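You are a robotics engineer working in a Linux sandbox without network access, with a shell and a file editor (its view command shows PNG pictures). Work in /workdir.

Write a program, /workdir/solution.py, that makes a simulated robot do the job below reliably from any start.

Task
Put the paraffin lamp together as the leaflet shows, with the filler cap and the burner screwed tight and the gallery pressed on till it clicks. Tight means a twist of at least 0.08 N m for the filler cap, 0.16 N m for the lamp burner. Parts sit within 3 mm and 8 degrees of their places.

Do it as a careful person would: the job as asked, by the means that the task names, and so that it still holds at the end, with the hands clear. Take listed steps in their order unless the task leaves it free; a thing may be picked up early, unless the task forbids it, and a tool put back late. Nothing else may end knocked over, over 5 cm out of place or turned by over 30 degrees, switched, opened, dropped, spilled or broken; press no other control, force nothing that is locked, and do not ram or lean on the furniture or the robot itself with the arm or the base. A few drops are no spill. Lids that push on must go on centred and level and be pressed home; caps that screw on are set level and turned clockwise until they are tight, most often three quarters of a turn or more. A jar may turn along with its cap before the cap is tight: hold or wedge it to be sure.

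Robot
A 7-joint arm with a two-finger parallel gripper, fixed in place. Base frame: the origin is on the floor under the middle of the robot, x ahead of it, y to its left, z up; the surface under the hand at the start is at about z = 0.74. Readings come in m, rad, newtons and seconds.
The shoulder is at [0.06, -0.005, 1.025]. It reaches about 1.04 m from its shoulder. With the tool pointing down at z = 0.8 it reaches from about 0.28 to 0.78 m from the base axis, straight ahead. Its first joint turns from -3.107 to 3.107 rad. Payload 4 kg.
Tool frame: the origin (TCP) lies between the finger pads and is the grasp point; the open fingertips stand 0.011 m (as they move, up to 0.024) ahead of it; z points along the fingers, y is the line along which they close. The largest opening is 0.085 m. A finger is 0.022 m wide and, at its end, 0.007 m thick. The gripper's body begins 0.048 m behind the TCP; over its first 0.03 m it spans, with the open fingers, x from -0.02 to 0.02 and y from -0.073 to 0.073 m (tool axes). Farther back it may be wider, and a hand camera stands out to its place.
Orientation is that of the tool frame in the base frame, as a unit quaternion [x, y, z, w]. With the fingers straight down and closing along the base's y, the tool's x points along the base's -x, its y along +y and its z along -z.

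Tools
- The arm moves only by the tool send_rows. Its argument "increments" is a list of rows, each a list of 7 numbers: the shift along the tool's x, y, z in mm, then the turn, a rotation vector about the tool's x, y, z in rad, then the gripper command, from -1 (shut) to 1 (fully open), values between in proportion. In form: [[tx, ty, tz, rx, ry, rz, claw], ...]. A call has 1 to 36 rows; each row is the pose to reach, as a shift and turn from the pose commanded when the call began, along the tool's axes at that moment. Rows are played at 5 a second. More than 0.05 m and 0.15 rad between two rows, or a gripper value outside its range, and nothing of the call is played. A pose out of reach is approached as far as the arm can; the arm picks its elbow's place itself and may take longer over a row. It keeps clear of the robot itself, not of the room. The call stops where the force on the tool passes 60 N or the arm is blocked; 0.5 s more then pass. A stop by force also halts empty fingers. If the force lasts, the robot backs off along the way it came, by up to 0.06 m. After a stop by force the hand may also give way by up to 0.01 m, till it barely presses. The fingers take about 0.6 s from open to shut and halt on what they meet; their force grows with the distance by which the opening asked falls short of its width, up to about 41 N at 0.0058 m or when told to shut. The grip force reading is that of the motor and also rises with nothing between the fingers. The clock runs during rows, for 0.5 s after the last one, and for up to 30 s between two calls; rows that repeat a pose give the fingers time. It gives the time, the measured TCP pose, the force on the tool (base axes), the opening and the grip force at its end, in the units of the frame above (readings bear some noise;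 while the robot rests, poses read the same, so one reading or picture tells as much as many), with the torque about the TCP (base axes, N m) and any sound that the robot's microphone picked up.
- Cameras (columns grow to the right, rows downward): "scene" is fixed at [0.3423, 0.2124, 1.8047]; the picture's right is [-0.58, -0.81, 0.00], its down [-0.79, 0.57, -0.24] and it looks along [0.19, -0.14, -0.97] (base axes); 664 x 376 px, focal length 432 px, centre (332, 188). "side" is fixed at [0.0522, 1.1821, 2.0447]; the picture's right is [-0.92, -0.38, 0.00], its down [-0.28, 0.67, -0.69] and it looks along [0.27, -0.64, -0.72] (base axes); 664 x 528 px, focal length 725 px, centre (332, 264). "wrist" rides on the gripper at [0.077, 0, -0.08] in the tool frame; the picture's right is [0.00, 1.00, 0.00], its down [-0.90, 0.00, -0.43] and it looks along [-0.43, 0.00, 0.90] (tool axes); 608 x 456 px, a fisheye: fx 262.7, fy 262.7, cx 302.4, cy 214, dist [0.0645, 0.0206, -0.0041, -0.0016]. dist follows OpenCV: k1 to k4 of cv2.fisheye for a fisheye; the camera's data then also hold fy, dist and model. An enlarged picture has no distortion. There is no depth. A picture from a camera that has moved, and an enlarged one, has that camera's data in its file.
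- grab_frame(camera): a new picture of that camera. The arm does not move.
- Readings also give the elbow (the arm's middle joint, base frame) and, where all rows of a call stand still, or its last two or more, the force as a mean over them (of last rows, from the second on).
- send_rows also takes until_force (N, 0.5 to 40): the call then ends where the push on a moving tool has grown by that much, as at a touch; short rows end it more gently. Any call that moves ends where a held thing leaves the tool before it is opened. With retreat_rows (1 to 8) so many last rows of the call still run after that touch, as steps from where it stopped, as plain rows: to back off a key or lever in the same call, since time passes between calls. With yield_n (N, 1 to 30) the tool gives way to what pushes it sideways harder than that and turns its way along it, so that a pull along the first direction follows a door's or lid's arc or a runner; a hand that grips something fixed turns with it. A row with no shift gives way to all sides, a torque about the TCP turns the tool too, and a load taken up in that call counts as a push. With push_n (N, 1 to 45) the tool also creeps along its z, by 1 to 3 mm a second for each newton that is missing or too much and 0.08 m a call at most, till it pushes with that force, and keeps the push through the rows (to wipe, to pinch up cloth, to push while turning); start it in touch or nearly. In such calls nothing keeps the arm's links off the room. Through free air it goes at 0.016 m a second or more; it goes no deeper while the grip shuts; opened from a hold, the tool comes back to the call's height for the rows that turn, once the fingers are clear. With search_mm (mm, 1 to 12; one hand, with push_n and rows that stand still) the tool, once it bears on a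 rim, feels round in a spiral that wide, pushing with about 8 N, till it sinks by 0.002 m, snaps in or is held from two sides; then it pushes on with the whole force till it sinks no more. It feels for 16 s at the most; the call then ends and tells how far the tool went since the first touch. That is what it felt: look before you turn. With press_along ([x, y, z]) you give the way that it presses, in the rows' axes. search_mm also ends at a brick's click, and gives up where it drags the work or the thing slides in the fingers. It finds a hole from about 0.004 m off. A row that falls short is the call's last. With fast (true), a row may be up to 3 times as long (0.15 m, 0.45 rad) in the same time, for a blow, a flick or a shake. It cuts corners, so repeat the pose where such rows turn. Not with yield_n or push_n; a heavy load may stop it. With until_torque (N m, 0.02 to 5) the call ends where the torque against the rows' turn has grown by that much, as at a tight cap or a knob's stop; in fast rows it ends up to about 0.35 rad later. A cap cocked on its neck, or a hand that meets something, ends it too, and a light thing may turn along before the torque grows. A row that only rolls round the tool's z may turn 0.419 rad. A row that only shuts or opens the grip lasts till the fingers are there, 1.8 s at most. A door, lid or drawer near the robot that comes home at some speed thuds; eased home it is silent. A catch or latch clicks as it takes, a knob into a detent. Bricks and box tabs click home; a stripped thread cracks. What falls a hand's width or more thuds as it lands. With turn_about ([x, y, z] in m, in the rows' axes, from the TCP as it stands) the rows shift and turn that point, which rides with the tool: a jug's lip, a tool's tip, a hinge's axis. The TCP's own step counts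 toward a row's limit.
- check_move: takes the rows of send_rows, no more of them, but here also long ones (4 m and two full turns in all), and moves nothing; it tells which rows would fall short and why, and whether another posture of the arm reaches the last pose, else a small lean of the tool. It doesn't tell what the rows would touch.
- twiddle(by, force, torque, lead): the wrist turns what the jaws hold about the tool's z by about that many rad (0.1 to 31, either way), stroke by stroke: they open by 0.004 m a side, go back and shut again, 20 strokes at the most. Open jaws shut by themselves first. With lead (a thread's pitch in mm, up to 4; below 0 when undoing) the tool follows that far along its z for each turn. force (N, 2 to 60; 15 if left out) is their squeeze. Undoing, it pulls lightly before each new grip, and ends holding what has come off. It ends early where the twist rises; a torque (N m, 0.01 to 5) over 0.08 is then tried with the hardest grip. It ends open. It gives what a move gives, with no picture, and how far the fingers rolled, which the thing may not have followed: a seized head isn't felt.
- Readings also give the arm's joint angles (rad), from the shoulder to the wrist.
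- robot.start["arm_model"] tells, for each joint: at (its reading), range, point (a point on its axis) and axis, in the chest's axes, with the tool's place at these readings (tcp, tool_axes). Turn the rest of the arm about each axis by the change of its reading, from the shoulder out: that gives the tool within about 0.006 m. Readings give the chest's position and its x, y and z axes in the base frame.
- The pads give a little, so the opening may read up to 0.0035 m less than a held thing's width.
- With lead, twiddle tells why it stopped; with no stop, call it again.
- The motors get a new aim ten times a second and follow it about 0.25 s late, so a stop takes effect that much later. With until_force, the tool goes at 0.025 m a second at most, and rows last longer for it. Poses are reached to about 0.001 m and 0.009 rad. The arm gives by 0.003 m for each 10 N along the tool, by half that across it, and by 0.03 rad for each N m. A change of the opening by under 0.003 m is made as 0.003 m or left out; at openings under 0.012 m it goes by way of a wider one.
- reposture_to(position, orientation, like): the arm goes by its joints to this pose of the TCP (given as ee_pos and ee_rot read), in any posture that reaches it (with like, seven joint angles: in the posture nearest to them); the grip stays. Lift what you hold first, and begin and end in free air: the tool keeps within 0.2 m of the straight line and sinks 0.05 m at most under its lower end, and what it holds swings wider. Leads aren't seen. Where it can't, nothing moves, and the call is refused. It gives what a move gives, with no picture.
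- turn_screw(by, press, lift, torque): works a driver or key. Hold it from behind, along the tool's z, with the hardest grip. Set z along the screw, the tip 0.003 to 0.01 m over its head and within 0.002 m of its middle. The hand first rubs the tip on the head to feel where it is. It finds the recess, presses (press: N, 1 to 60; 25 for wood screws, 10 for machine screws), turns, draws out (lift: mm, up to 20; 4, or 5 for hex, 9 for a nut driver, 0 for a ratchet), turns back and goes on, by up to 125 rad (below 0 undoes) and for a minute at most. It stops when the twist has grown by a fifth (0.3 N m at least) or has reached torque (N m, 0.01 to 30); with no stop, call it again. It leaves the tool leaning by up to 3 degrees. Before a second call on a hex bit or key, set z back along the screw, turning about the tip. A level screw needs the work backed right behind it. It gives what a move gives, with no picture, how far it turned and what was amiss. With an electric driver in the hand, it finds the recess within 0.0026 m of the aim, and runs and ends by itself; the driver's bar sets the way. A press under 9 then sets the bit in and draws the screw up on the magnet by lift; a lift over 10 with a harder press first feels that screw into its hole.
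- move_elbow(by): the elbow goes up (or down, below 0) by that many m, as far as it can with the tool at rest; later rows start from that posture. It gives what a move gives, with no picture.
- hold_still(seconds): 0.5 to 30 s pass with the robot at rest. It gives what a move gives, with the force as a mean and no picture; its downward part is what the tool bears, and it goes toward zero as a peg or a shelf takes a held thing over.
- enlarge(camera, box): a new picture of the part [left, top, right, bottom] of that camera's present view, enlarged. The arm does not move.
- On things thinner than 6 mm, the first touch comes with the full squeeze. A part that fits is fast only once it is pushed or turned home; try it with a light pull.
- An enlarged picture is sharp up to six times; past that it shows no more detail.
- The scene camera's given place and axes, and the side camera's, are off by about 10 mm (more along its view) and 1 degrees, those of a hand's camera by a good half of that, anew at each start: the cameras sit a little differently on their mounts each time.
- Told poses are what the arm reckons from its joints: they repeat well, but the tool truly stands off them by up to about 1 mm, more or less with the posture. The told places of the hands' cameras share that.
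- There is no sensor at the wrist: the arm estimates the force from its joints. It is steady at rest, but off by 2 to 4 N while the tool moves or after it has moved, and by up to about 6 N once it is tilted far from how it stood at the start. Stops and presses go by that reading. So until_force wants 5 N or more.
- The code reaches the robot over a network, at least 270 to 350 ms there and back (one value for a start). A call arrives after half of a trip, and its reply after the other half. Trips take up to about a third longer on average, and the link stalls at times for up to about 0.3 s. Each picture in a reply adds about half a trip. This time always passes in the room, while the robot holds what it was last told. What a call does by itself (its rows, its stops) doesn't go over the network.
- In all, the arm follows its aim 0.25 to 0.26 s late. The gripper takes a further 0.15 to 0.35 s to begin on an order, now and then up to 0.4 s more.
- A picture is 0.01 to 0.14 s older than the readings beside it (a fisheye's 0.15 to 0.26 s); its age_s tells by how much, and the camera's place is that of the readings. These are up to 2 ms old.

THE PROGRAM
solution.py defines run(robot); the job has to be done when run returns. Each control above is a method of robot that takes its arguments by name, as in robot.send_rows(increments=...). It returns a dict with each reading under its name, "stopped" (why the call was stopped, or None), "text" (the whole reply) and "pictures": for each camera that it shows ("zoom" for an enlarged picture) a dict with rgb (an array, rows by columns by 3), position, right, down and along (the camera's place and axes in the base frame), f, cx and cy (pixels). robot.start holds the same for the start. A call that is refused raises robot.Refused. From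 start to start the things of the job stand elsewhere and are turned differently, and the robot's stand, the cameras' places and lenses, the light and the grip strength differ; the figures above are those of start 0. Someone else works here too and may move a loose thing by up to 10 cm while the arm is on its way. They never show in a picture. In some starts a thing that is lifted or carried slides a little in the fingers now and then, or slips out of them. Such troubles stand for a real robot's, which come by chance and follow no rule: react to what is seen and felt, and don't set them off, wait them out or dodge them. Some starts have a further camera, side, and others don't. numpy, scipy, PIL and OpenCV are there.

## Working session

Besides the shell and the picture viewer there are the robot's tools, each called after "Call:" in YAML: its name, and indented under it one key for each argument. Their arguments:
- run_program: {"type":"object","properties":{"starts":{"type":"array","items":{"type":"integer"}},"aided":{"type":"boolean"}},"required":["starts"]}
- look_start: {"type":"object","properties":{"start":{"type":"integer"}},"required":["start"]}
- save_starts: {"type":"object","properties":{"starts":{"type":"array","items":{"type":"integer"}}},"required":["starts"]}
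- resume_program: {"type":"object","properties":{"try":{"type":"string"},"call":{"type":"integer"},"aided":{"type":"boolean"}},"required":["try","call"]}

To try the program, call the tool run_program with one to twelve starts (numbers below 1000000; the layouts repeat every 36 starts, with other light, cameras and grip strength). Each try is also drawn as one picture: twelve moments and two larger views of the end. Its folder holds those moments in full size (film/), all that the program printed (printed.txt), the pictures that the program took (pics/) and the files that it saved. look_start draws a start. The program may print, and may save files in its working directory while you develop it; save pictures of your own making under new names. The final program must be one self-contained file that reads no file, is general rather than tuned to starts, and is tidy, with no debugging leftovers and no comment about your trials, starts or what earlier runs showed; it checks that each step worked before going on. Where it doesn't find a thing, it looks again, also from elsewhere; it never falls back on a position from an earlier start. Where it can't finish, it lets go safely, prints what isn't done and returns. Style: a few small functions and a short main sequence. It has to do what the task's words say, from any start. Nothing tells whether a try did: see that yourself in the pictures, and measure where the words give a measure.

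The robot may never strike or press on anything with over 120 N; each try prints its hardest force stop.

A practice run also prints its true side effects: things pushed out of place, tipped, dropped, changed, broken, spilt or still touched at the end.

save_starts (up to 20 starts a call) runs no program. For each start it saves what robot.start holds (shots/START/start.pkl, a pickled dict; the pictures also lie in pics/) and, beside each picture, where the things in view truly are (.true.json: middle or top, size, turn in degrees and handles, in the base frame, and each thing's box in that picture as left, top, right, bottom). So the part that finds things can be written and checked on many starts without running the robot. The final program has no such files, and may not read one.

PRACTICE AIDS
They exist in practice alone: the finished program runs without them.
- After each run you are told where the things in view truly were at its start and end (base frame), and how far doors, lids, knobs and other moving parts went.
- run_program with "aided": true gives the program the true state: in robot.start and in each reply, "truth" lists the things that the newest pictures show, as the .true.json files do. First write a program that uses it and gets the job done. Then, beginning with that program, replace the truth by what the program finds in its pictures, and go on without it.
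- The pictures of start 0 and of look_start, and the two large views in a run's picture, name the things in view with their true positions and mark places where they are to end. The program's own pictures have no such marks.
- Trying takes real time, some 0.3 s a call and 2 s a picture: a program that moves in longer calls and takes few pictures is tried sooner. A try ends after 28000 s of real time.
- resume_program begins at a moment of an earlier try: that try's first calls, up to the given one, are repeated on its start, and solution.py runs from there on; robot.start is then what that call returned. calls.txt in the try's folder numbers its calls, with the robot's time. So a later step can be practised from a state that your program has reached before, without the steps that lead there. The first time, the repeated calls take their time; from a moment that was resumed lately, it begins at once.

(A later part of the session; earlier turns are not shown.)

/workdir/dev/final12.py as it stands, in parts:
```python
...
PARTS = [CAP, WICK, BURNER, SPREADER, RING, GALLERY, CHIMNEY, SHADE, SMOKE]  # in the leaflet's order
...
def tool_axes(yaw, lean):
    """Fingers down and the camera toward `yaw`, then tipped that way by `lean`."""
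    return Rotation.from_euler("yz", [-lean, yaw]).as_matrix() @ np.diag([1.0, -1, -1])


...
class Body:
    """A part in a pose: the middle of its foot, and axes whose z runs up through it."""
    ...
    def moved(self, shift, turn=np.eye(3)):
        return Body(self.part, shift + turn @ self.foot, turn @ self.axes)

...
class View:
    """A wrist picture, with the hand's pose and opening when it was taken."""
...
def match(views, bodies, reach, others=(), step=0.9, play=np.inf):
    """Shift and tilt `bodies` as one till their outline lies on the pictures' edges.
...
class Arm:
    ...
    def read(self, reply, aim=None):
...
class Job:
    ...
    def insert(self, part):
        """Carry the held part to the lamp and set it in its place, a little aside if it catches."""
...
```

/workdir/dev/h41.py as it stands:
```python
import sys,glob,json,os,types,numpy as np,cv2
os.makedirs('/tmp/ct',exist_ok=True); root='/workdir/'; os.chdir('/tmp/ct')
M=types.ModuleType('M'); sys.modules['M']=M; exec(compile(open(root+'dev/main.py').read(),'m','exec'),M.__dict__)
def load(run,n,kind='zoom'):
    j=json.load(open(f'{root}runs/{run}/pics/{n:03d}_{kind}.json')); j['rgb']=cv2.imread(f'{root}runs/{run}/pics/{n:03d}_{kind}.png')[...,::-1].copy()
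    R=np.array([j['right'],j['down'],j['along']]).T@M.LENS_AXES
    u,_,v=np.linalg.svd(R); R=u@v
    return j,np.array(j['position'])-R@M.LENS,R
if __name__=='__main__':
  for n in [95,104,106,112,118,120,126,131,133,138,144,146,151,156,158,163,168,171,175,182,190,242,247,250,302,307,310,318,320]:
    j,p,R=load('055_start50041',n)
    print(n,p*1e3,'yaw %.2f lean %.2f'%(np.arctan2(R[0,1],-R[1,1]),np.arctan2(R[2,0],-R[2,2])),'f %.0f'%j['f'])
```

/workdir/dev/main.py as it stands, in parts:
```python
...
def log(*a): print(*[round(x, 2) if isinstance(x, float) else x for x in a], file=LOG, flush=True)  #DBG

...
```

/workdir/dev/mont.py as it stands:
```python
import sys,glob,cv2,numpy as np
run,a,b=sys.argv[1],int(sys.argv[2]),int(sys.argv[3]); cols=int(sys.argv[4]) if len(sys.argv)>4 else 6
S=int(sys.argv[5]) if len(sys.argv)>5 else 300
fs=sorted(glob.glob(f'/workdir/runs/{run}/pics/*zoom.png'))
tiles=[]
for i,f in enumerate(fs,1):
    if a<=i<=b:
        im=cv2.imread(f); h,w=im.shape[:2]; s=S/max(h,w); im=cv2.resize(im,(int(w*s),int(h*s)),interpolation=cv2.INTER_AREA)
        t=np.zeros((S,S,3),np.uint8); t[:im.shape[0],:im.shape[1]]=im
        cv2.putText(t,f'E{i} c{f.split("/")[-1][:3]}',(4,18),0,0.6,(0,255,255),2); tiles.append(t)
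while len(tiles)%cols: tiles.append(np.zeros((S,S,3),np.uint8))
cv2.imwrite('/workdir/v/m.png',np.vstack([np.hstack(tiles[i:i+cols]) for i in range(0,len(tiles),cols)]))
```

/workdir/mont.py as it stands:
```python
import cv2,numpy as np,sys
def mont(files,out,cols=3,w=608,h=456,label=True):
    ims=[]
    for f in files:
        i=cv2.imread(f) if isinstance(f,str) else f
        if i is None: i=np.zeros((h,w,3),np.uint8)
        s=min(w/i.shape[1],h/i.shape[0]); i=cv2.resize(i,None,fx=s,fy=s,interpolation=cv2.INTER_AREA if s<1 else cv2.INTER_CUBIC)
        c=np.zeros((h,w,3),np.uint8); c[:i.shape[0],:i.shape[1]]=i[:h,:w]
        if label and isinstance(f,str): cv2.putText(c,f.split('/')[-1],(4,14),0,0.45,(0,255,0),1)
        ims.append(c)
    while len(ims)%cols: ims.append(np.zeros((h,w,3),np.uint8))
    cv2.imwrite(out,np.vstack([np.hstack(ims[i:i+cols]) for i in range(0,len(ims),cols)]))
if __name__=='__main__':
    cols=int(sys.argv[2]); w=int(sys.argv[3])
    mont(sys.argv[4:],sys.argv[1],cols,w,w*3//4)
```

View /workdir/v/m.png

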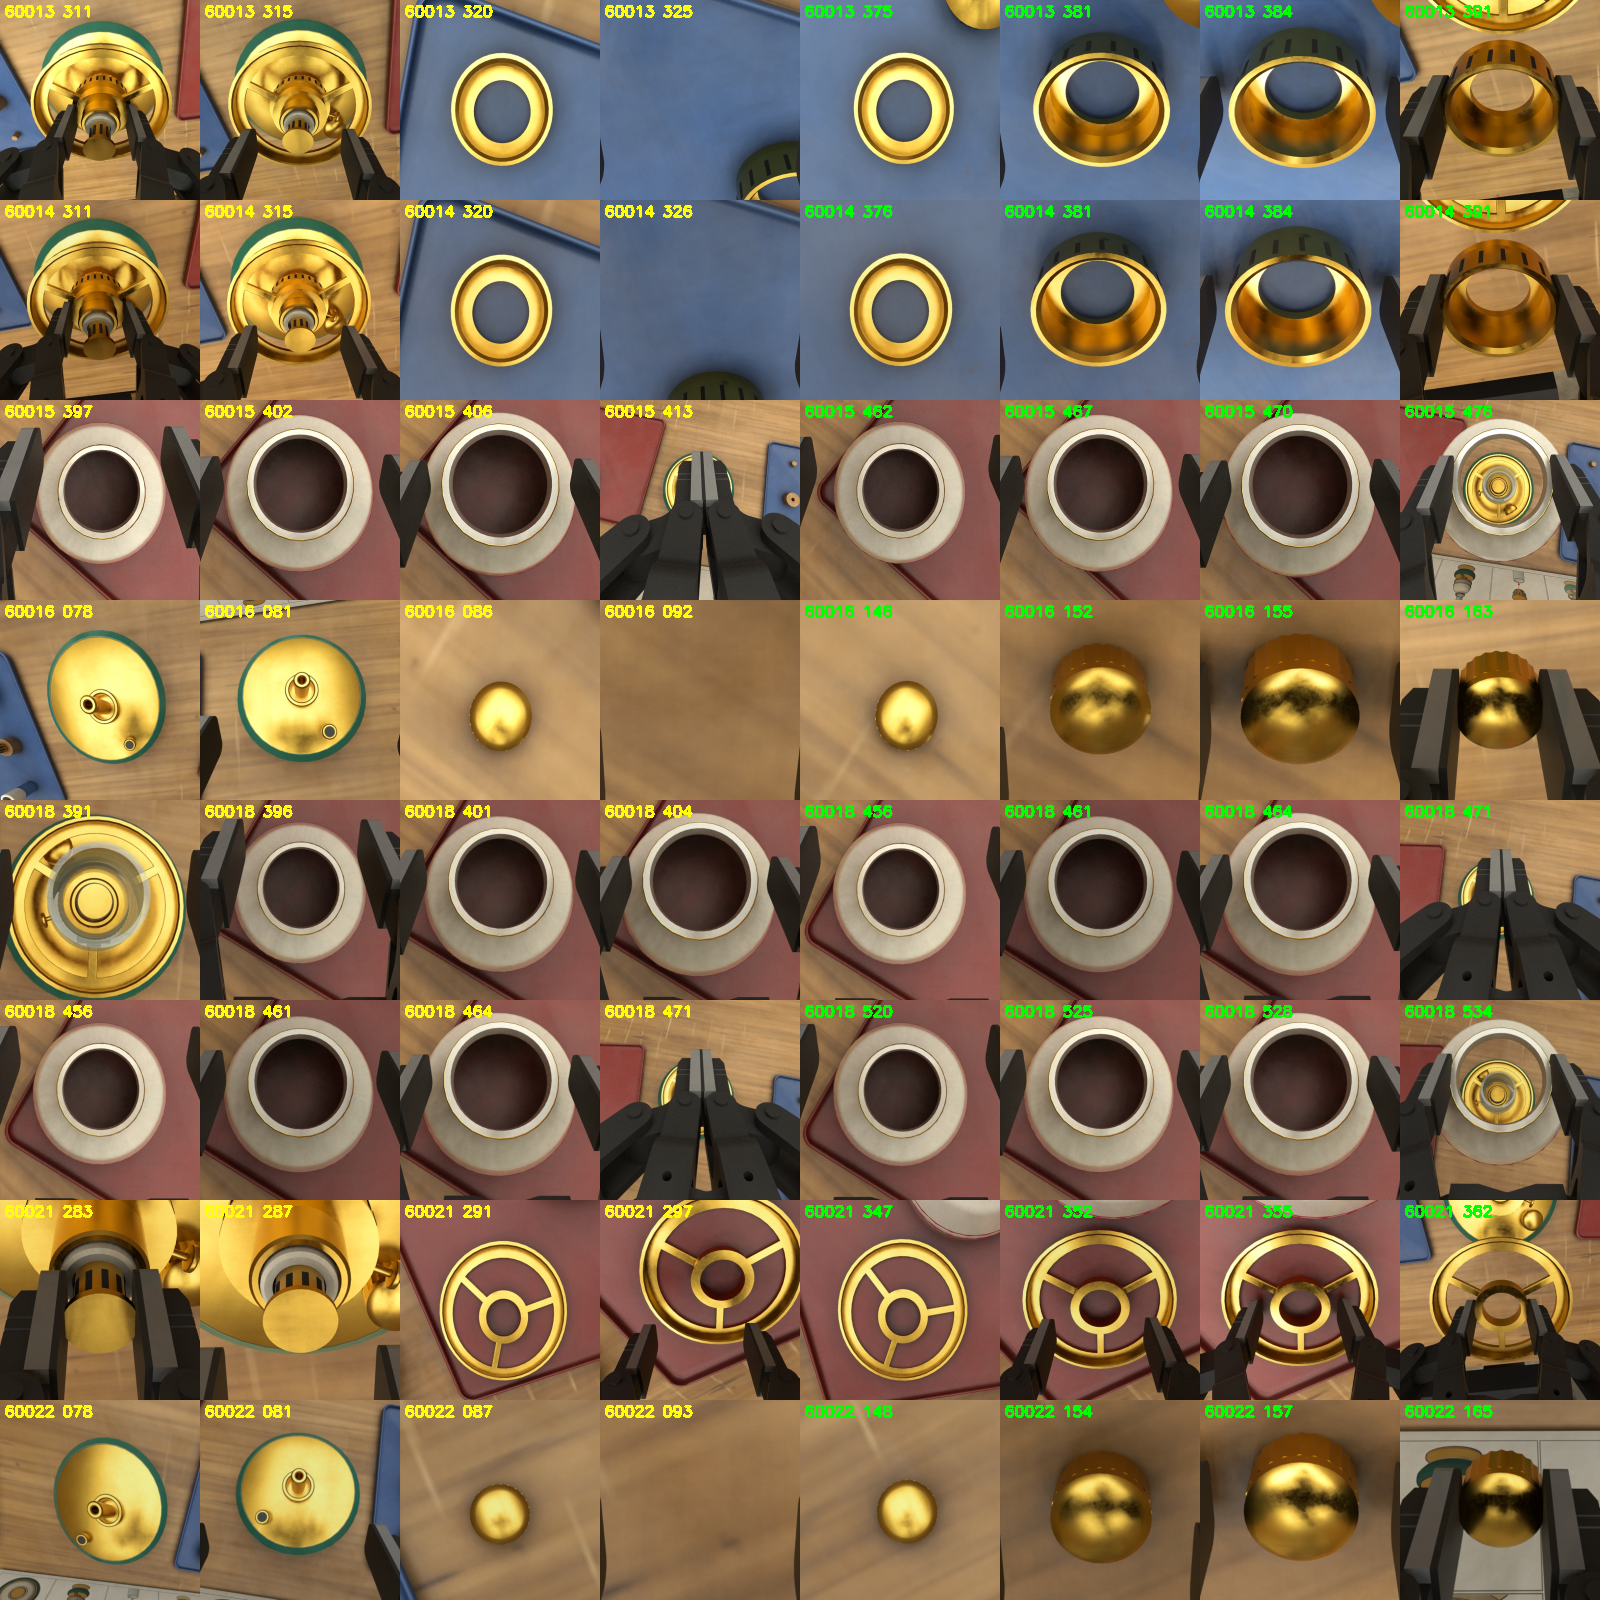

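```bash
cd /workdir && python3 - <<'EOF'
import glob,collections,re
lost=collections.Counter(); n=collections.Counter()
for f in sorted(glob.glob('runs/*/log.txt')):
    run=f.split('/')[1]
    if run<'025' or run[:3] in('065','066'): continue
    L=open(f).read().splitlines(); part=None
    for i,l in enumerate(L):
        if l.startswith('=='): part=' '.join(l.split()[1:-2]); n[part]+=1
        if 'LOST' in l:
            lost[part]+=1; print(run,part)
            for k in L[i-5:i]: print('     ',re.sub(r' rot \[.*?\]| q \[.*?\]','',k)[:190])
print(lost,n)
EOF
sed -n 358,372p runs/067_start60015/calls.txt;  sed -n 355,368p runs/067_start60018/calls.txt; sed -n 414,428p runs/067_start60018/calls.txt
```

```text
026_start82 glass chimney
         jaws 0.0 34.8 29.6 [-1.0, -0.2, -1.9]
         move [726.86 445.24 904.22] [0.59 0.5 ] err [ 0.14 -0.24 -1.02] F [-2.8, -1.0, -3.4] w 34.8  
         move [ 726.87  445.22 1024.06] [0.59 0.5 ] err [   0.03   -0.12 -109.96] F [-1.7, -0.5, -1.4] w 0.0 stopped in row 1: the held thing left the tool; the commanded pose is now the measured 
         move [ 726.9   445.1  1024.06] [0.59 0.5 ] err [ 0.6  -0.5  -0.36] F [-1.4, -1.2, -0.8] w 0.0  
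         move [ 532.01   73.85 1024.06] [0.16 0.5 ] err [ 1.29  0.55 -0.16] F [-2.7, -0.4, -1.3] w 0.0  
027_start4 shade ring
         move [ 623.96 -298.27  805.9 ] [-0.29  0.  ] err [-0.66  0.07 -0.8 ] F [0.1, -0.2, -1.5] w 41.4  
         move [ 623.9  -298.26  928.76] [-0.29  0.  ] err [   0.2    -0.14 -113.16] F [0.2, 0.0, -0.9] w 0.0 stopped in row 1: the held thing left the tool; the commanded pose is now the measured 
         move [ 624.1  -298.4   928.76] [-0.29  0.  ] err [ 0.   -0.1  -0.56] F [0.1, 0.7, -1.0] w 0.0  
         move [589.7  -56.6  928.76] [-0.11 -0.  ] err [ 0.6  -1.2  -0.56] F [-0.1, 0.7, 0.5] w 0.0  
         move [589.7  -56.6  925.57] [-0.11 -0.  ] err [ 0.    0.   -0.07] F [0.1, 1.3, 0.2] w 0.0  {'until_force': 10}
028_start108 shade ring
        last [ 542.65 -107.21  743.16] 0.88 y 0.23 | true [0.542, -0.107, 0.749] foot 0.744 yaw -90.0 tilt 0
         jaws 0.0 42.9 31.7 [-1.7, -0.6, 1.1]
         move [ 542.73 -107.05  804.84] [-0.22  0.  ] err [-0.83  0.25  0.76] F [0.4, -2.5, -0.4] w 42.9  
         move [ 542.64 -107.02  927.87] [-0.22  0.  ] err [-0.94  0.32 -0.27] F [0.5, -0.7, 0.8] w 42.9  
         move [538.36  96.39 927.87] [0.2 0. ] err [-0.36  0.51 -0.17] F [0.7, 0.4, 1.7] w 0.0 stopped in row 6: the held thing left the tool; the commanded pose is now the measured one 
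028_start115 shade ring
         jaws 0.0 43.7 40.9 [0.9, -0.4, -0.9]
         move [702.   259.97 807.02] [0.38 0.1 ] err [0.4  0.43 0.88] F [1.7, -1.7, -1.0] w 31.3 stopped in row 1: the held thing left the tool; the commanded pose is now the measured one 
         move [702.4  260.4  928.48] [0.38 0.1 ] err [   0.6     0.2  -110.98] F [-0.2, -0.8, -0.8] w 0.0 stopped in row 1: the held thing left the tool; the commanded pose is now the measured one
         move [703.   260.6  928.48] [0.38 0.1 ] err [ 0.2  -0.4  -1.48] F [-0.2, -1.6, -1.5] w 0.0  
         move [511.41  41.85 928.48] [0.09 0.1 ] err [ 0.19  0.25 -0.58] F [1.4, -1.1, -1.5] w 0.0  
028_start133 white lamp shade
         jaws 0.0 56.7 38.9 [4.1, 0.5, 1.2]
         move [584.84 296.71 874.58] [0.51 0.8 ] err [ 0.36 -0.31  0.12] F [4.0, 1.4, 1.9] w 46.5 stopped in row 1: the held thing left the tool; the commanded pose is now the measured one 
         move [ 585.2   296.4  1099.17] [0.51 0.8 ] err [  -0.3    -0.1  -215.07] F [3.3, 1.0, 0.6] w 0.0 stopped in row 1: the held thing left the tool; the commanded pose is now the measured one
         move [ 584.9   296.3  1099.17] [0.51 0.8 ] err [ 0.   -0.5  -1.07] F [3.2, 1.4, 1.7] w 0.0  
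         move [ 680.17   11.88 1099.17] [0.02 0.8 ] err [-0.57  0.92 -0.07] F [3.2, 0.3, 1.4] w 0.0  
028_start140 shade ring
         move [ 542.78 -324.6   805.88] [-0.59  0.  ] err [ 0.42 -0.2   0.62] F [0.0, 0.4, 0.1] w 23.2 stopped in row 1: the held thing left the tool; the commanded pose is now the measured one 
         move [ 543.2  -324.8   928.37] [-0.59 -0.  ] err [   0.4    -0.4  -112.07] F [0.1, 1.2, -0.5] w 0.0 stopped in row 1: the held thing left the tool; the commanded pose is now the measured 
         move [ 543.6  -325.2   928.37] [-0.59 -0.  ] err [-0.3   1.1   0.13] F [-1.1, 0.7, -0.6] w 0.0  
         move [466.8  -89.97 928.37] [-0.22 -0.  ] err [ 0.1   0.87 -0.57] F [0.3, -0.6, -1.1] w 0.0  
         move [466.8  -89.97 925.54] [-0.22 -0.  ] err [ 0.1   0.27 -0.34] F [-0.2, -0.3, 0.1] w 0.0  {'until_force': 10}
029_start108 chimney gallery
         move [691.08 399.6  805.41] [0.56 0.2 ] err [-0.48 -0.4  -1.51] F [-1.5, 0.0, 1.4] w 52.2  
         move [682.59 394.21 928.26] [0.56 0.2 ] err [   7.91    5.39 -114.96] F [-0.7, -1.7, 0.5] w 0.0 stopped in row 1: the held thing left the tool; the commanded pose is now the measured one 
         move [682.05 394.25 928.26] [0.56 0.2 ] err [-0.25 -0.35 -0.66] F [1.2, 2.2, 0.1] w 0.0  
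         move [567.6  102.84 928.26] [0.2 0.2] err [-0.1   0.26  0.34] F [2.1, 0.2, 1.4] w 0.0  
         move [567.6  102.84 924.64] [0.2 0.2] err [-0.2  -0.54  0.26] F [0.6, 0.4, 1.5] w 0.0  {'until_force': 10}
029_start145 chimney gallery
         move [680.3  194.26 803.62] [0.31 0.  ] err [-0.5  -0.06 -0.32] F [0.7, 1.0, -0.5] w 50.7  
         move [680.25 194.26 927.97] [0.31 0.  ] err [ 0.65  0.14 -8.07] F [-0.8, 1.0, 0.4] w 9.9 stopped in row 4: the held thing left the tool; the commanded pose is now the measured one 
         move [680.9  194.4  927.97] [ 0.3 -0. ] err [ 0.   -0.1   0.33] F [-0.8, 0.9, -0.1] w 0.0  
         move [ 555.26 -106.4   927.97] [-0.21 -0.  ] err [-0.26 -0.7   0.23] F [0.4, 0.2, 0.3] w 0.0  
         move [ 555.26 -106.4   922.32] [-0.21 -0.  ] err [-0.06 -0.1  -0.22] F [0.2, 0.1, 1.0] w 0.0  {'until_force': 10}
030_start210 shade ring
         move [682.17 259.93 802.89] [-0.52  0.  ] err [-0.67 -0.43 -0.99] F [-1.3, 1.1, -1.1] w 44.0  
        HEARD ['heard: thud']
         move [682.1  259.89 928.29] [-0.52  0.  ] err [-0.3   0.61 -0.89] F [-1.6, -1.9, -0.3] w 13.6 stopped in row 4: the held thing left the tool; the commanded pose is now the measured one 
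         move [597.92  52.57 928.29] [ 0.1 -0. ] err [ 0.88 -0.07  2.01] F [-2.6, -0.6, 1.4] w 0.0  
         move [597.92  52.57 922.06] [ 0.1 -0. ] err [-0.22 -0.37  1.14] F [-0.7, -1.0, 0.0] w 0.0  {'until_force': 10}
038_start144 lamp burner
         jaws 0.0 29.5 30.5 [1.3, -0.5, -0.7]
         move [611.88 397.79 837.9 ] [0.63 0.1 ] err [ 0.12 -0.59 -2.1 ] F [-0.1, -1.1, -2.8] w 29.5  
         move [611.89 397.73 955.78] [0.63 0.1 ] err [0.01 0.17 0.62] F [-0.7, -0.4, 0.4] w 0.0 stopped in row 3: the held thing left the tool; the commanded pose is now the measured one 
         move [567.98 103.32 955.78] [0.2 0.1] err [-0.48 -0.62  0.52] F [0.7, -0.8, -1.1] w 0.0  
         move [567.98 103.32 941.78] [0.2 0.1] err [-0.78 -0.02  0.02] F [0.5, -0.1, -0.3] w 0.0  {'until_force': 10}
038_start144 white lamp shade
         move [ 648.99 -198.8   875.38] [-0.32  0.8 ] err [-0.49  0.2  -0.78] F [-2.2, 0.8, 0.3] w 56.3  
        HEARD ['heard: thud']
         move [ 648.94 -198.78 1100.47] [-0.32  0.8 ] err [ -0.34  -0.42 -47.67] F [-0.6, 0.2, 0.2] w 0.0 stopped in row 5: the held thing left the tool; the commanded pose is now the measured one
         move [ 648.6  -199.2  1100.47] [-0.32  0.8 ] err [-0.5   0.1   0.23] F [-1.8, -0.8, 0.8] w 0.0  
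         move [ 625.03  114.34 1100.47] [0.2 0.8] err [ 0.07 -0.34 -0.07] F [-1.9, 0.3, 0.3] w 0.0  
038_start202 shade ring
        hover [702.75 206.97 743.66] 0.93
         move [699.16 205.2  767.32] [0.46 0.  ] err [-0.06  0.6   0.28] F [-0.9, 0.1, 1.9] w 57.8  {'until_force': 10}
        last [702.54 207.09 743.66] 0.87 y 0.36 | true [0.702, 0.206, 0.749] foot 0.744 yaw 86.0 tilt 0
         jaws 0.0 44.1 45.0 [-1.3, 0.0, 1.9]
         move [699.14 205.36 802.41] [0.46 0.  ] err [-0.14  0.34  0.89] F [-0.5, 1.4, 1.3] w 32.7 stopped in row 1: the held thing left the tool; the commanded pose is now the measured one 
038_start226 chimney gallery
        hover [ 570.19 -195.27  744.77] 0.91
         move [ 570.19 -195.27  769.69] [-0.36  0.  ] err [-0.09 -0.13  1.01] F [0.7, 2.3, 2.8] w 66.1  {'until_force': 10}
        last [ 570.44 -195.12  744.77] 0.83 y -0.46 | true [0.57, -0.195, 0.754] foot 0.744 yaw -180.0 tilt 0
         jaws 0.0 51.3 38.4 [0.7, 2.0, 3.0]
         move [ 570.19 -195.31  804.95] [-0.36  0.  ] err [-0.59 -0.69 -0.15] F [1.7, 1.8, -2.4] w 35.1 stopped in row 1: the held thing left the tool; the commanded pose is now the measured one 
042_start1005 shade ring
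        hover [700.74 168.28 744.11] 0.91
         move [697.32 166.22 767.77] [0.54 0.  ] err [-0.02  0.38 -0.07] F [0.2, -0.1, 0.9] w 57.5  {'until_force': 10}
        last [700.98 168.27 744.11] 0.89 y 0.42 | true [0.7, 0.169, 0.749] foot 0.744 yaw 91.0 tilt 0
         jaws 0.0 44.1 43.4 [0.6, 0.2, 0.8]
         move [697.33 166.33 802.85] [0.54 0.  ] err [-0.53 -0.13  1.15] F [1.8, 0.6, -1.3] w 32.8 stopped in row 1: the held thing left the tool; the commanded pose is now the measured one 
042_start232 chimney gallery
        hover [729.59 244.7  744.18] 0.89
         move [728.53 244.31 770.09] [0.35 0.1 ] err [-1.03 -0.11 -0.69] F [0.5, 0.0, 2.5] w 66.1  {'until_force': 10}
        last [729.92 244.67 744.18] 0.88 y 0.27 | true [0.73, 0.245, 0.754] foot 0.744 yaw 0.0 tilt 0
         jaws 0.0 51.3 39.6 [0.6, -0.6, 0.6]
         move [728.33 244.24 805.02] [0.35 0.1 ] err [-0.43 -0.54 -0.72] F [1.1, -0.3, 0.5] w 22.9 stopped in row 1: the held thing left the tool; the commanded pose is now the measured one 
043_start234 glass chimney
         jaws 0.0 34.7 37.4 [-1.7, -1.7, 0.0]
         move [ 541.45 -463.21  900.15] [-0.77  0.1 ] err [-0.65 -0.39 -0.05] F [-1.0, -0.6, -1.2] w 33.2  
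         move [ 541.39 -463.25 1023.66] [-0.77  0.1 ] err [   0.51   -0.05 -114.96] F [-2.0, -0.2, -0.9] w 0.0 stopped in row 1: the held thing left the tool; the commanded pose is now the measure
         move [ 541.9  -463.3  1023.66] [-0.76  0.1 ] err [ 0.    0.1  -0.56] F [-1.4, 0.1, -1.5] w 0.0  
         move [ 601.61  -66.94 1023.66] [-0.12  0.1 ] err [ 0.09  0.04 -0.26] F [-1.3, -1.5, -0.5] w 0.0  
043_start234 glass chimney
         jaws 0.0 34.7 36.8 [-1.8, -0.6, -1.0]
         move [ 539.28 -464.07  900.33] [-0.77  0.1 ] err [-0.58 -0.13 -1.03] F [-1.5, -1.4, -1.4] w 33.2  
         move [ 539.22 -464.08 1023.13] [-0.77  0.1 ] err [   0.18    0.08 -113.63] F [-2.2, -1.4, -0.1] w 0.0 stopped in row 1: the held thing left the tool; the commanded pose is now the measure
         move [ 539.4  -464.   1023.13] [-0.77  0.11] err [-0.2  -0.4   0.27] F [-1.5, -1.2, -1.2] w 0.0  
         move [ 601.    -66.31 1023.13] [-0.12  0.1 ] err [-0.6   0.31  0.47] F [-0.9, -1.6, -0.5] w 0.0  
045_start1021 chimney gallery
         move [729.05 244.38 805.4 ] [0.35 0.1 ] err [-0.25 -0.38 -1.1 ] F [1.4, -0.5, 0.1] w 51.3  
         move [724.33 242.62 928.53] [0.35 0.1 ] err [ 0.87  0.18 -8.83] F [1.0, -0.9, 0.6] w 0.0 stopped in row 4: the held thing left the tool; the commanded pose is now the measured one 
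         move [725.2  242.8  928.53] [0.36 0.1 ] err [-0.2  -0.1   0.57] F [1.8, -1.7, -1.0] w 0.0  
         move [613.79 -50.68 928.53] [-0.09  0.1 ] err [-0.89 -0.32  0.57] F [1.3, -0.1, 0.2] w 0.0  
         move [613.79 -50.68 924.29] [-0.09  0.1 ] err [-0.29 -0.12  0.21] F [0.8, 0.2, 1.3] w 0.0  {'until_force': 10}
045_start1023 glass chimney
         jaws 0.0 36.0 31.8 [-1.3, 0.1, -1.5]
         move [826.23 347.42 899.84] [0.43 0.6 ] err [-0.93 -0.22 -0.74] F [-0.9, -0.5, -3.4] w 34.1  
         move [ 821.58  345.33 1023.3 ] [0.43 0.6 ] err [   4.82    1.57 -114.  ] F [-1.4, -0.5, -1.1] w 0.0 stopped in row 1: the held thing left the tool; the commanded pose is now the measured 
         move [ 821.84  344.84 1023.3 ] [0.43 0.6 ] err [-0.24  0.56  0.1 ] F [-0.3, 0.7, -1.4] w 0.0  
         move [ 541.72  -32.18 1023.3 ] [-0.07  0.6 ] err [-1.12  0.68  0.5 ] F [-1.4, 0.5, -2.0] w 0.0  
047_start1027 lamp burner
         move [605.31 197.79 837.67] [0.35 0.  ] err [ 0.69  0.11 -0.47] F [1.3, -0.5, -2.6] w 27.1  
         move [605.37 197.8  955.29] [0.35 0.  ] err [  -0.17    0.3  -108.09] F [1.0, -0.7, -1.1] w 0.0 stopped in row 1: the held thing left the tool; the commanded pose is now the measured one 
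         move [605.2  198.1  955.29] [0.35 0.  ] err [-0.2   0.2   0.81] F [-0.5, -0.4, -1.6] w 0.0  
         move [ 566.28 -105.06  955.29] [-0.2  0. ] err [-0.48 -0.14  0.81] F [1.3, -0.3, -1.2] w 0.0  
         move [ 566.28 -105.06  941.29] [-0.2  0. ] err [-0.48  0.06  0.11] F [0.2, -0.4, -0.4] w 0.0  {'until_force': 10}
047_start1027 shade ring
         move [ 552.28 -322.69  803.09] [-0.46  0.  ] err [ 0.02 -0.01 -0.29] F [0.9, -0.1, -2.4] w 43.9  
         move [ 552.28 -322.69  928.7 ] [-0.46  0.  ] err [   0.72   -0.91 -116.5 ] F [0.5, 0.6, -0.7] w 0.0 stopped in row 1: the held thing left the tool; the commanded pose is now the measured 
         move [ 553.  -323.6  928.7] [-0.46  0.01] err [ 0.4  0.1 -0.8] F [0.5, -1.0, -1.3] w 0.0  
         move [532.71 -97.55 928.7 ] [-0.2  0. ] err [-0.21  0.15 -0.5 ] F [0.6, -0.8, -1.0] w 0.0  
         move [532.71 -97.55 922.28] [-0.2  0. ] err [ 0.49 -0.15  0.32] F [0.3, -0.2, -1.7] w 0.0  {'until_force': 10}
047_start1027 glass chimney
         jaws 0.0 36.0 39.6 [0.4, -0.6, -0.4]
         move [ 425.98 -498.94  898.51] [-0.94  0.  ] err [ 0.42  0.14 -0.81] F [0.3, -2.1, -3.5] w 36.3  
         move [ 426.02 -498.92 1022.3 ] [-0.94  0.  ] err [   0.28   -0.58 -114.4 ] F [1.8, -1.1, -2.8] w 0.0 stopped in row 1: the held thing left the tool; the commanded pose is now the measured
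         move [ 426.3 -499.5 1022.3] [-0.94  0.  ] err [-0.1  0.4  0.6] F [-0.1, 0.1, -2.9] w 0.0  
         move [ 567.47 -105.42 1022.3 ] [-0.2  0. ] err [ 0.63  0.22 -0.4 ] F [-1.4, -2.0, -2.2] w 0.0  
059_start50010 glass chimney
        hover [803.57 454.75 740.  ] 0.66
         move [795.13 449.58 864.96] [0.55 0.7 ] err [-0.43  0.32 -0.26] F [0.1, -0.3, 0.3] w 50.0  {'until_force': 10}
        last [803.95 454.73 740.  ] 0.67 y 0.48 | true [0.804, 0.455, 0.805] foot 0.74 yaw 77.0 tilt 0
         jaws 0.0 34.8 29.6 [0.1, -0.1, 0.5]
         move [795.07 449.65 900.  ] [0.55 0.7 ] err [-0.07 -0.75 -1.1 ] F [-0.8, 0.0, -0.3] w 25.5  
Counter({'shade ring': 8, 'glass chimney': 6, 'chimney gallery': 5, 'white lamp shade': 2, 'lamp burner': 2}) Counter({'filler cap': 93, 'wick sleeve': 92, 'lamp burner': 92, 'flame spreader': 92, 'shade ring': 92, 'chimney gallery': 91, 'glass chimney': 91, 'white lamp shade': 91, 'smoke cap': 91})
358 771.3 s hold_still
359 771.6 s enlarge
360 773.8 s send_rows
361 775.0 s send_rows
362 776.9 s send_rows
363 779.0 s send_rows
364 781.3 s send_rows
365 782.6 s hold_still
366 782.9 s enlarge
367 785.0 s send_rows
368 788.7 s send_rows
369 790.0 s hold_still
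370 790.4 s grab_frame
371 793.1 s send_rows
372 794.4 s hold_still
355 798.5 s enlarge
356 800.8 s send_rows
357 802.3 s hold_still
358 802.8 s enlarge
359 805.1 s send_rows
360 806.7 s send_rows
361 808.6 s send_rows
362 810.8 s send_rows
363 815.7 s send_rows
364 817.1 s hold_still
365 817.5 s grab_frame
366 820.5 s send_rows
367 821.9 s hold_still
368 822.3 s grab_frame
414 900.1 s send_rows
415 901.5 s hold_still
416 901.9 s enlarge
417 904.2 s send_rows
418 905.4 s send_rows
419 906.4 s send_rows
420 908.5 s send_rows
421 911.1 s send_rows
422 912.4 s hold_still
423 912.9 s enlarge
424 915.0 s send_rows
425 918.9 s send_rows
426 920.3 s hold_still
427 920.8 s grab_frame
428 923.8 s send_rows
```

```bash
cd /workdir && for s in 60021 60022; do awk '{s=$4; if (s=="send_rows") s="m"; if (s=="hold_still") s=""; if (s=="grab_frame") s="g"; if (s=="enlarge") {n++; s="E" n}; if (s=="twiddle") s="T"; printf "%s", s (s==""?"":" ")}' runs/067_start$s/calls.txt | sed 's/m m m m m m/6m/g; s/m m m m m/5m/g; s/m m m m/4m/g; s/m m m/3m/g; s/m m/2m/g; s/T m //g'; echo; echo; done; python3 dev/mont.py 067_start60021 62 85 8 200
```

```text
m reposture_to m g m g m g m g m g m g m g m g m g m g m g m g m g m g m E1 m E2 m E3 m E4 m E5 m E6 m E7 2m E8 3m E9 m E10 5m E11 E12 3m E13 2m E14 4m T 5m E15 3m E16 3m E17 m E18 5m E19 E20 4m E21 2m E22 3m E23 3m E24 m E25 5m E26 E27 3m E28 2m E29 4m T 6m E30 3m E31 3m E32 m E33 5m E34 E35 3m E36 2m E37 2m E38 3m E39 3m g m g m g m g m g m g m g m g m g m g m g m g m g m g 2m E40 3m E41 m E42 5m E43 E44 3m E45 2m E46 3m E47 3m E48 m E49 5m E50 E51 2m E52 3m E53 E54 2m E55 3m E56 E57 2m E58 3m E59 E60 3m E61 2m E62 63m E63 2m E64 3m E65 m E66 4m E67 E68 3m E69 2m E70 2m E71 3m E72 m E73 4m E74 E75 5m E76 2m E77 3m E78 3m E79 m E80 4m E81 E82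 E83 3m E84 2m E85 3m 

m reposture_to m g m g m g m g m g m g m g m g m g m g m g m g m g m g m E1 m E2 m E3 m E4 m E5 m E6 m E7 2m E8 3m E9 3m g m g m g m g m g m g m g m g m g m g m g m g m g m g 2m E10 3m E11 m E12 5m E13 E14 3m E15 2m E16 4m T 6m E17 3m E18 3m E19 m E20 5m E21 E22 4m E23 2m E24 3m E25 3m E26 m E27 5m E28 E29 3m E30 2m E31 4m T 6m E32 3m E33 3m E34 m E35 5m E36 E37 3m E38 2m E39 2m E40 3m E41 m E42 5m E43 E44 3m E45 2m E46 3m E47 3m E48 m E49 5m E50 E51 3m E52 2m E53 63m E54 3m E55 3m E56 m E57 4m E58 E59 2m E60 2m E61 E62 3m E63 2m E64 2m E65 3m E66 m E67 4m E68 E69 5m E70 2m E71 3m E72 3m E73 m E74 4m E75 E76 E77 3m E78 2m E79 3m 
```

View /workdir/v/m.png

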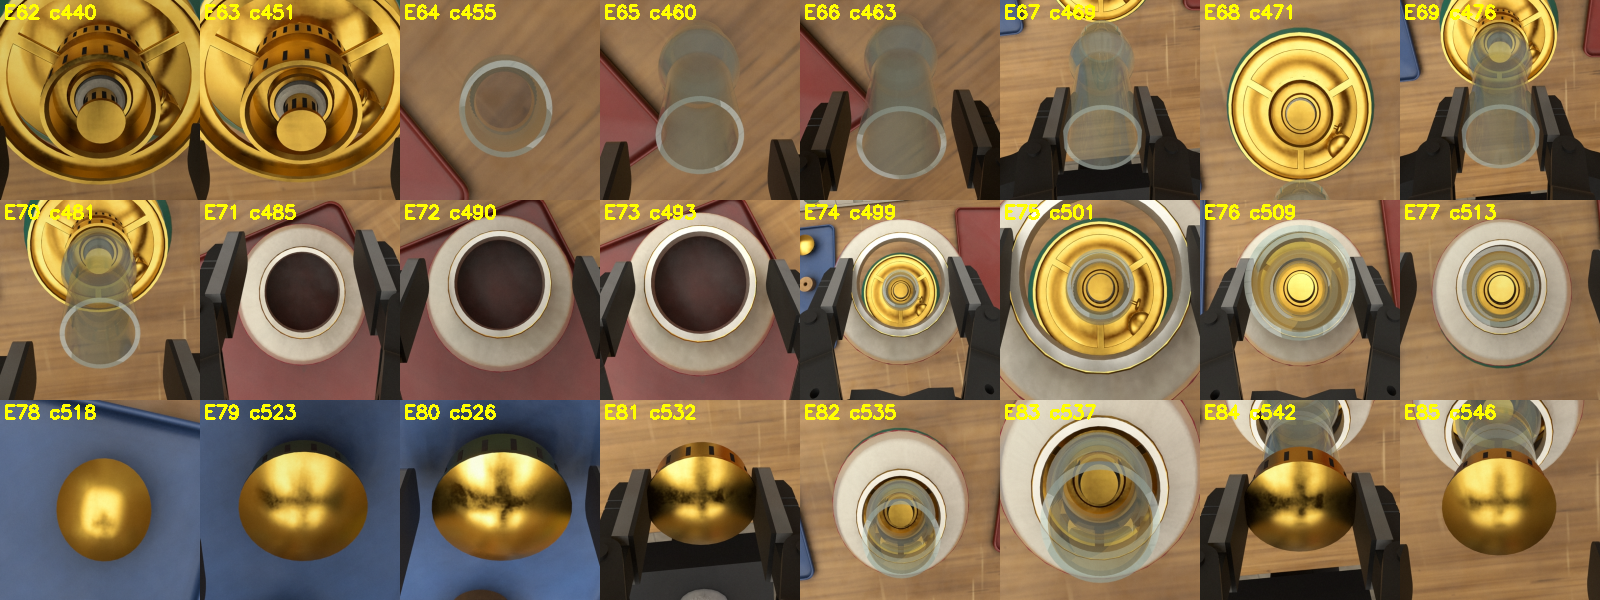

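```bash
cd /workdir && python3 dev/mont.py 067_start60021 48 62 5 320; cp dev/main.py solution.py
```

```text
(no output)
```

View /workdir/v/m.png

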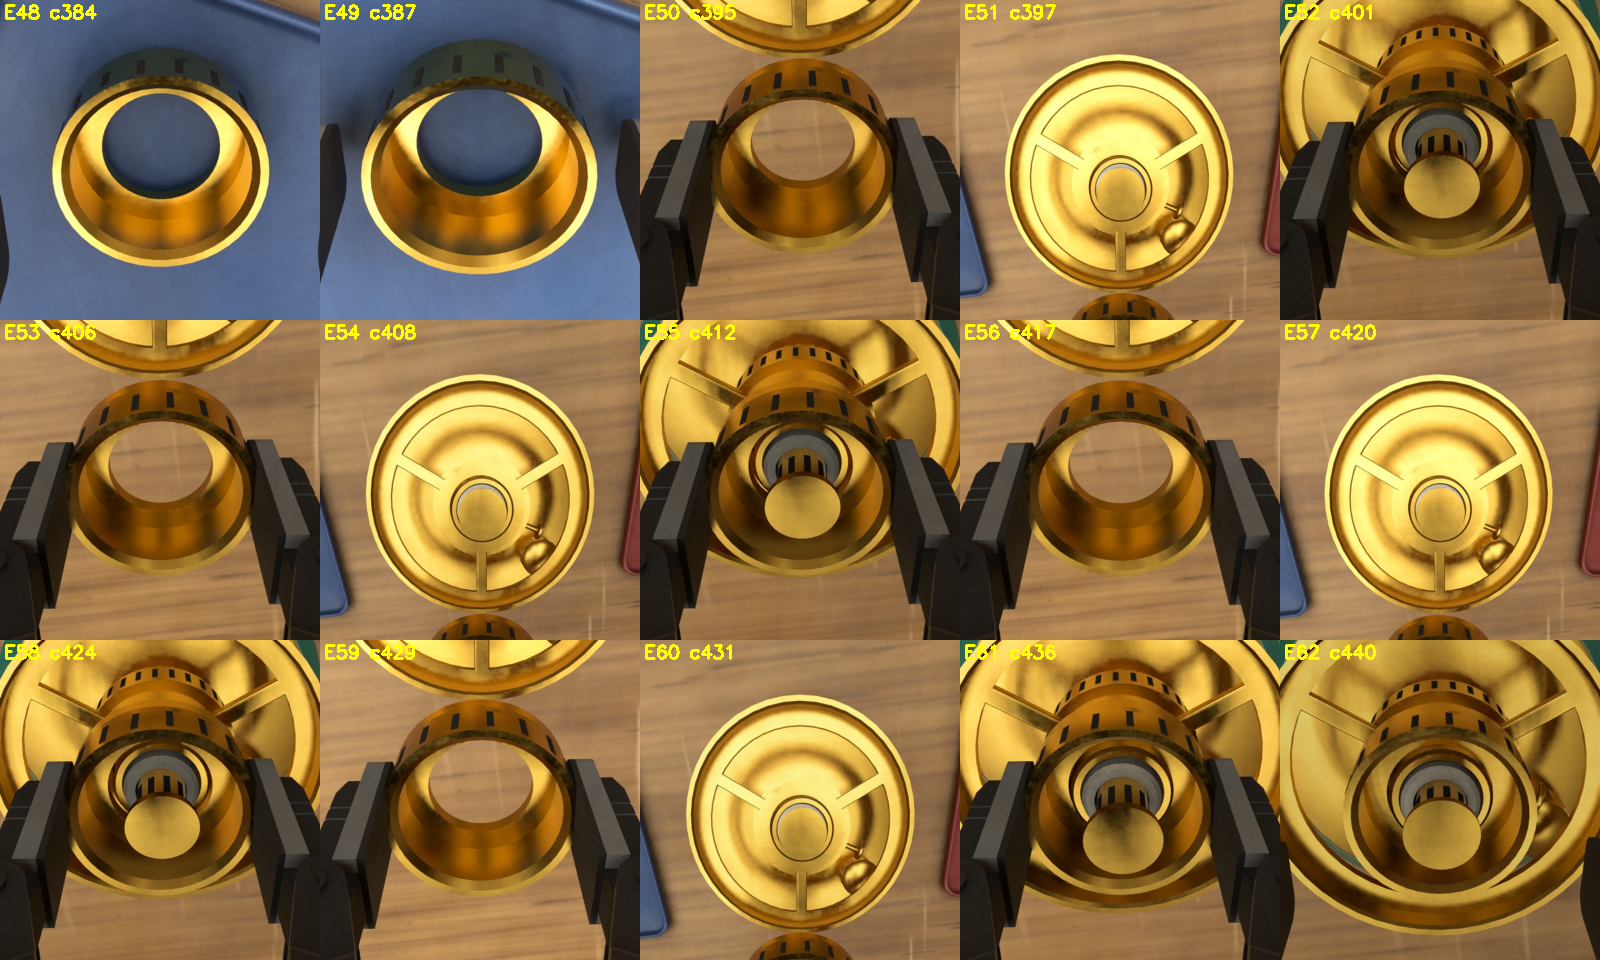

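Call:
run_program:
  starts: [60021,60022]
  aided: true

```text
start 60021: the program ran to its end; ended at 965 s after 465 calls; force stops 0; side effects: none; picture: runs/068_start60021/film.png
truly, at the start (base frame, m): green lamp fount middle [0.61, -0.06, 0.804], turned -90.0 degrees; wick sleeve middle [0.57, 0.13, 0.771], turned -90.0 degrees; flame spreader middle [0.65, 0.125, 0.765], turned -90.0 degrees; shade ring middle [0.59, -0.252, 0.749], turned -97.0 degrees; glass chimney middle [0.539, -0.467, 0.805], turned -48.0 degrees; white lamp shade middle [0.694, -0.359, 0.787], turned -97.0 degrees; smoke cap middle [0.73, 0.13, 0.759], turned -90.0 degrees; filler cap middle [0.548, 0.345, 0.747], turned 106.0 degrees; lamp burner middle [0.65, 0.245, 0.769], turned -90.0 degrees; chimney gallery middle [0.73, 0.245, 0.754], turned 0.0 degrees; red lamp tray middle [0.642, -0.307, 0.745], turned -97.0 degrees
truly, at the end (base frame, m): green lamp fount middle [0.611, -0.061, 0.804], turned -92.0 degrees; wick sleeve middle [0.611, -0.06, 0.843], turned -117.0 degrees; flame spreader middle [0.611, -0.061, 0.869], turned -108.0 degrees; shade ring middle [0.611, -0.06, 0.85], turned -66.0 degrees; glass chimney middle [0.612, -0.061, 0.927], turned -13.0 degrees; white lamp shade middle [0.611, -0.061, 0.891], turned -74.0 degrees; smoke cap middle [0.611, -0.06, 0.998], turned -108.0 degrees; filler cap middle [0.576, -0.093, 0.824], turned 70.0 degrees; lamp burner middle [0.609, -0.066, 0.842], turned 62.0 degrees; chimney gallery middle [0.611, -0.061, 0.867], turned -26.0 degrees; blue lamp tray middle [0.65, 0.185, 0.752], turned -90.0 degrees
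The lamp is assembled.

start 60022: the program ran to its end; ended at 883 s after 411 calls; force stops 0; side effects: none; picture: runs/068_start60022/film.png
truly, at the start (base frame, m): green lamp fount middle [0.603, 0.087, 0.804], turned -173.0 degrees; wick sleeve middle [0.73, -0.08, 0.771], turned 90.0 degrees; flame spreader middle [0.65, -0.075, 0.765], turned 90.0 degrees; shade ring middle [0.699, 0.338, 0.749], turned 80.0 degrees; glass chimney middle [0.732, 0.45, 0.809], turned 80.0 degrees; white lamp shade middle [0.602, 0.451, 0.787], turned 80.0 degrees; smoke cap middle [0.57, -0.08, 0.759], turned 90.0 degrees; filler cap middle [0.755, -0.294, 0.747], turned -31.0 degrees; lamp burner middle [0.65, -0.195, 0.769], turned 90.0 degrees; chimney gallery middle [0.57, -0.195, 0.754], turned -180.0 degrees
truly, at the end (base frame, m): green lamp fount middle [0.602, 0.087, 0.804], turned -174.0 degrees; wick sleeve middle [0.603, 0.087, 0.843], turned 106.0 degrees; flame spreader middle [0.603, 0.087, 0.869], turned 107.0 degrees; shade ring middle [0.602, 0.087, 0.85], turned 70.0 degrees; glass chimney middle [0.603, 0.087, 0.927], turned 55.0 degrees; white lamp shade middle [0.603, 0.087, 0.891], turned 49.0 degrees; smoke cap middle [0.603, 0.087, 0.998], turned 109.0 degrees; filler cap middle [0.565, 0.117, 0.824], turned -8.0 degrees; lamp burner middle [0.6, 0.091, 0.842], turned -64.0 degrees; chimney gallery middle [0.602, 0.087, 0.867], turned -150.0 degrees; lamp leaflet middle [0.375, 0.094, 0.873], turned 92.0 degrees; blue lamp tray middle [0.65, -0.135, 0.752], turned 90.0 degrees
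The lamp is assembled.
```

```bash
cd /workdir && cp dev/final12.py solution.py; grep -m1 trim runs/068_start60021/log.txt; sed -n '/== chimney/,/== glass/p' runs/068_start60021/log.txt | grep -E 'hold|LOWER|BLOCK|lamp |last|sits' | cut -c1-200; cat > dev/h21.py <<'EOF'
import sys,re; sys.path.insert(0,'/workdir/dev')
from h41 import *
np.set_printoptions(precision=2,suppress=True,linewidth=200)
l=[x for x in open('/workdir/runs/068_start60021/log.txt') if x.startswith('trim')][0]
x=np.array(re.search(r'\[(.*?)\]',l).group(1).split(),float)*1e-3; trim=x[:6]
def view(n,w):
    j,p,R=load('067_start60021',n); return M.View(j,types.SimpleNamespace(p=p,R=R,width=w,trim=trim))
v=view(387,0.066)
b,s=M.match([v],[M.Body(M.GALLERY,np.array([0.73,0.245,0.744]))],(4,4,0,0,0)); print(b.foot*1e3,s)
yaw=np.arctan2(v.R[0,1],-v.R[1,1])
h0=M.Body(M.GALLERY,b.foot-v.p,M.tool_axes(yaw,0)*[1,-1,-1]).moved(np.zeros(3),v.R.T); print('h0',h0.foot*1e3); h0.foot[1]=0
lamp=np.array([0.611,-0.06,x[8]])
built=lambda: [M.Body(M.FOUNT,lamp)]+[M.Body(p,lamp+M.UP*p.seat) for p in M.PARTS[1:5]]
for n,k in [(395,'h'),(397,'l'),(401,'h'),(406,'h'),(408,'l'),(412,'h'),(417,'h'),(420,'l'),(424,'h'),(429,'h'),(431,'l'),(436,'h')]:
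    v=view(n,0.0512)
    if k=='l':
        f,s=M.match([v],built(),(10,10,0,0,0),[h0.moved(v.p,v.R)]); lamp=f.foot; print(n,'lamp',lamp*1e3,'%.2f'%s); continue
    b,s=M.match([v],[h0.moved(v.p,v.R)],(4,0.1,16,0.1,10),built(),step=1.1,play=(5,5,40,10,10))
    print(n,'p',v.p*1e3,'hold',b.moved(-v.p).moved(np.zeros(3),v.R.T).foot*1e3,'%.2f'%s,'off',(b.foot-lamp)*1e3,np.degrees(b.axes[:2,2]))
    if n in (401,412,424,436):
        f,s=M.match([v],built()[::-1][:4],(4,4,0,0,0),[b]); print('     lamp seen now',(f.foot-lamp)*1e3,'%.2f'%s)
EOF
python3 dev/h21.py
```

```text
trim [  8.54   0.61  -5.13  -1.81 -12.71  -8.86 610.38 -59.53 739.78] res 0.24 | true [0.61, -0.06, 0.804] foot 0.74 yaw -90.0 tilt 0
  last [729.81 244.79 743.99] 0.87 y 0.19 | true [0.73, 0.245, 0.754] foot 0.744 yaw 0.0 tilt 0
  hold top [0.38 0.52 6.14] d [ 0.14  0.57 -0.12] tilt [0.06 0.04 0.01] 0.86 w 51.2 | true [0.546, -0.054, 0.907] foot 0.897 yaw -25.0 tilt 0
  lamp [-0.08  0.56  0.  ] 0.84 | true [0.611, -0.061, 0.804] foot 0.74 yaw -92.0 tilt 0
  LOWER [ 0.26 -0.46 -0.15] True
  hold top [0.43 0.55 6.07] d [ 0.05  0.03 -0.07] tilt [-0.04 -0.02 -0.  ] 0.84 w 50.7 | true [0.611, -0.06, 0.868] foot 0.858 yaw -26.0 tilt 0
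  sits [ 0.09 -0.4   0.21] top [ 0.02 -0.47  0.21] tilt 0.28 0.9 | true [0.611, -0.06, 0.868] foot 0.858 yaw -26.0 tilt 0 | true [0.611, -0.061, 0.804] foot 0.74 yaw -92.0 tilt 0
  sits [ 0.18 -0.89  0.57] top [ 0.11 -0.92  0.57] tilt 0.21 0.92 | true [0.611, -0.061, 0.867] foot 0.857 yaw -26.0 tilt 0 | true [0.611, -0.061, 0.804] foot 0.74 yaw -92.0 tilt 0
[730.76 246.39 744.  ] 0.8755931042161623
h0 [-1.92  0.12 27.09]
395 p [546.62 -51.85 926.41] hold [-1.68  0.58 26.91] 0.84 off [-63.24   7.46 159.69] [-0.2  -0.02]
397 lamp [612.91 -58.49 739.78] 0.86
401 p [611.9  -58.39 892.01] hold [-1.63  0.52 26.92] 0.77 off [  0.19  -0.54 125.3 ] [-0.3  -0.18]
     lamp seen now [  0.04  -0.31 105.  ] 0.61
406 p [546.68 -50.59 925.98] hold [-1.72  0.55 27.  ] 0.85 off [-65.32   7.16 159.17] [0.23 0.18]
408 lamp [612.98 -58.46 739.78] 0.86
412 p [612.26 -58.09 892.2 ] hold [-1.64  0.56 26.92] 0.81 off [  0.27  -0.38 125.47] [0.22 0.17]
     lamp seen now [  0.22  -0.18 105.  ] 0.60
417 p [545.83 -49.85 925.69] hold [-1.72  0.53 26.99] 0.86 off [-66.08   8.08 158.89] [-0.   -0.26]
420 lamp [612.82 -58.28 739.78] 0.86
424 p [612.83 -58.12 892.56] hold [-1.93  0.53 27.05] 0.81 off [  0.93  -0.51 125.68] [0.43 0.03]
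     lamp seen now [  0.31  -0.36 105.  ] 0.63
429 p [546.99 -50.01 925.97] hold [-1.78  0.59 26.84] 0.87 off [-64.61   7.59 159.32] [ 0.04 -0.03]
431 lamp [613.11 -58.29 739.78] 0.85
436 p [610.79 -57.92 884.98] hold [-1.65  0.62 26.76] 0.83 off [ -0.82  -0.49 118.44] [-0.48  0.35]
     lamp seen now [ -0.03  -0.43 105.  ] 0.60
```

```bash
cd /workdir && cmp solution.py dev/final12.py && grep -c DBG solution.py
```

```text
0
```

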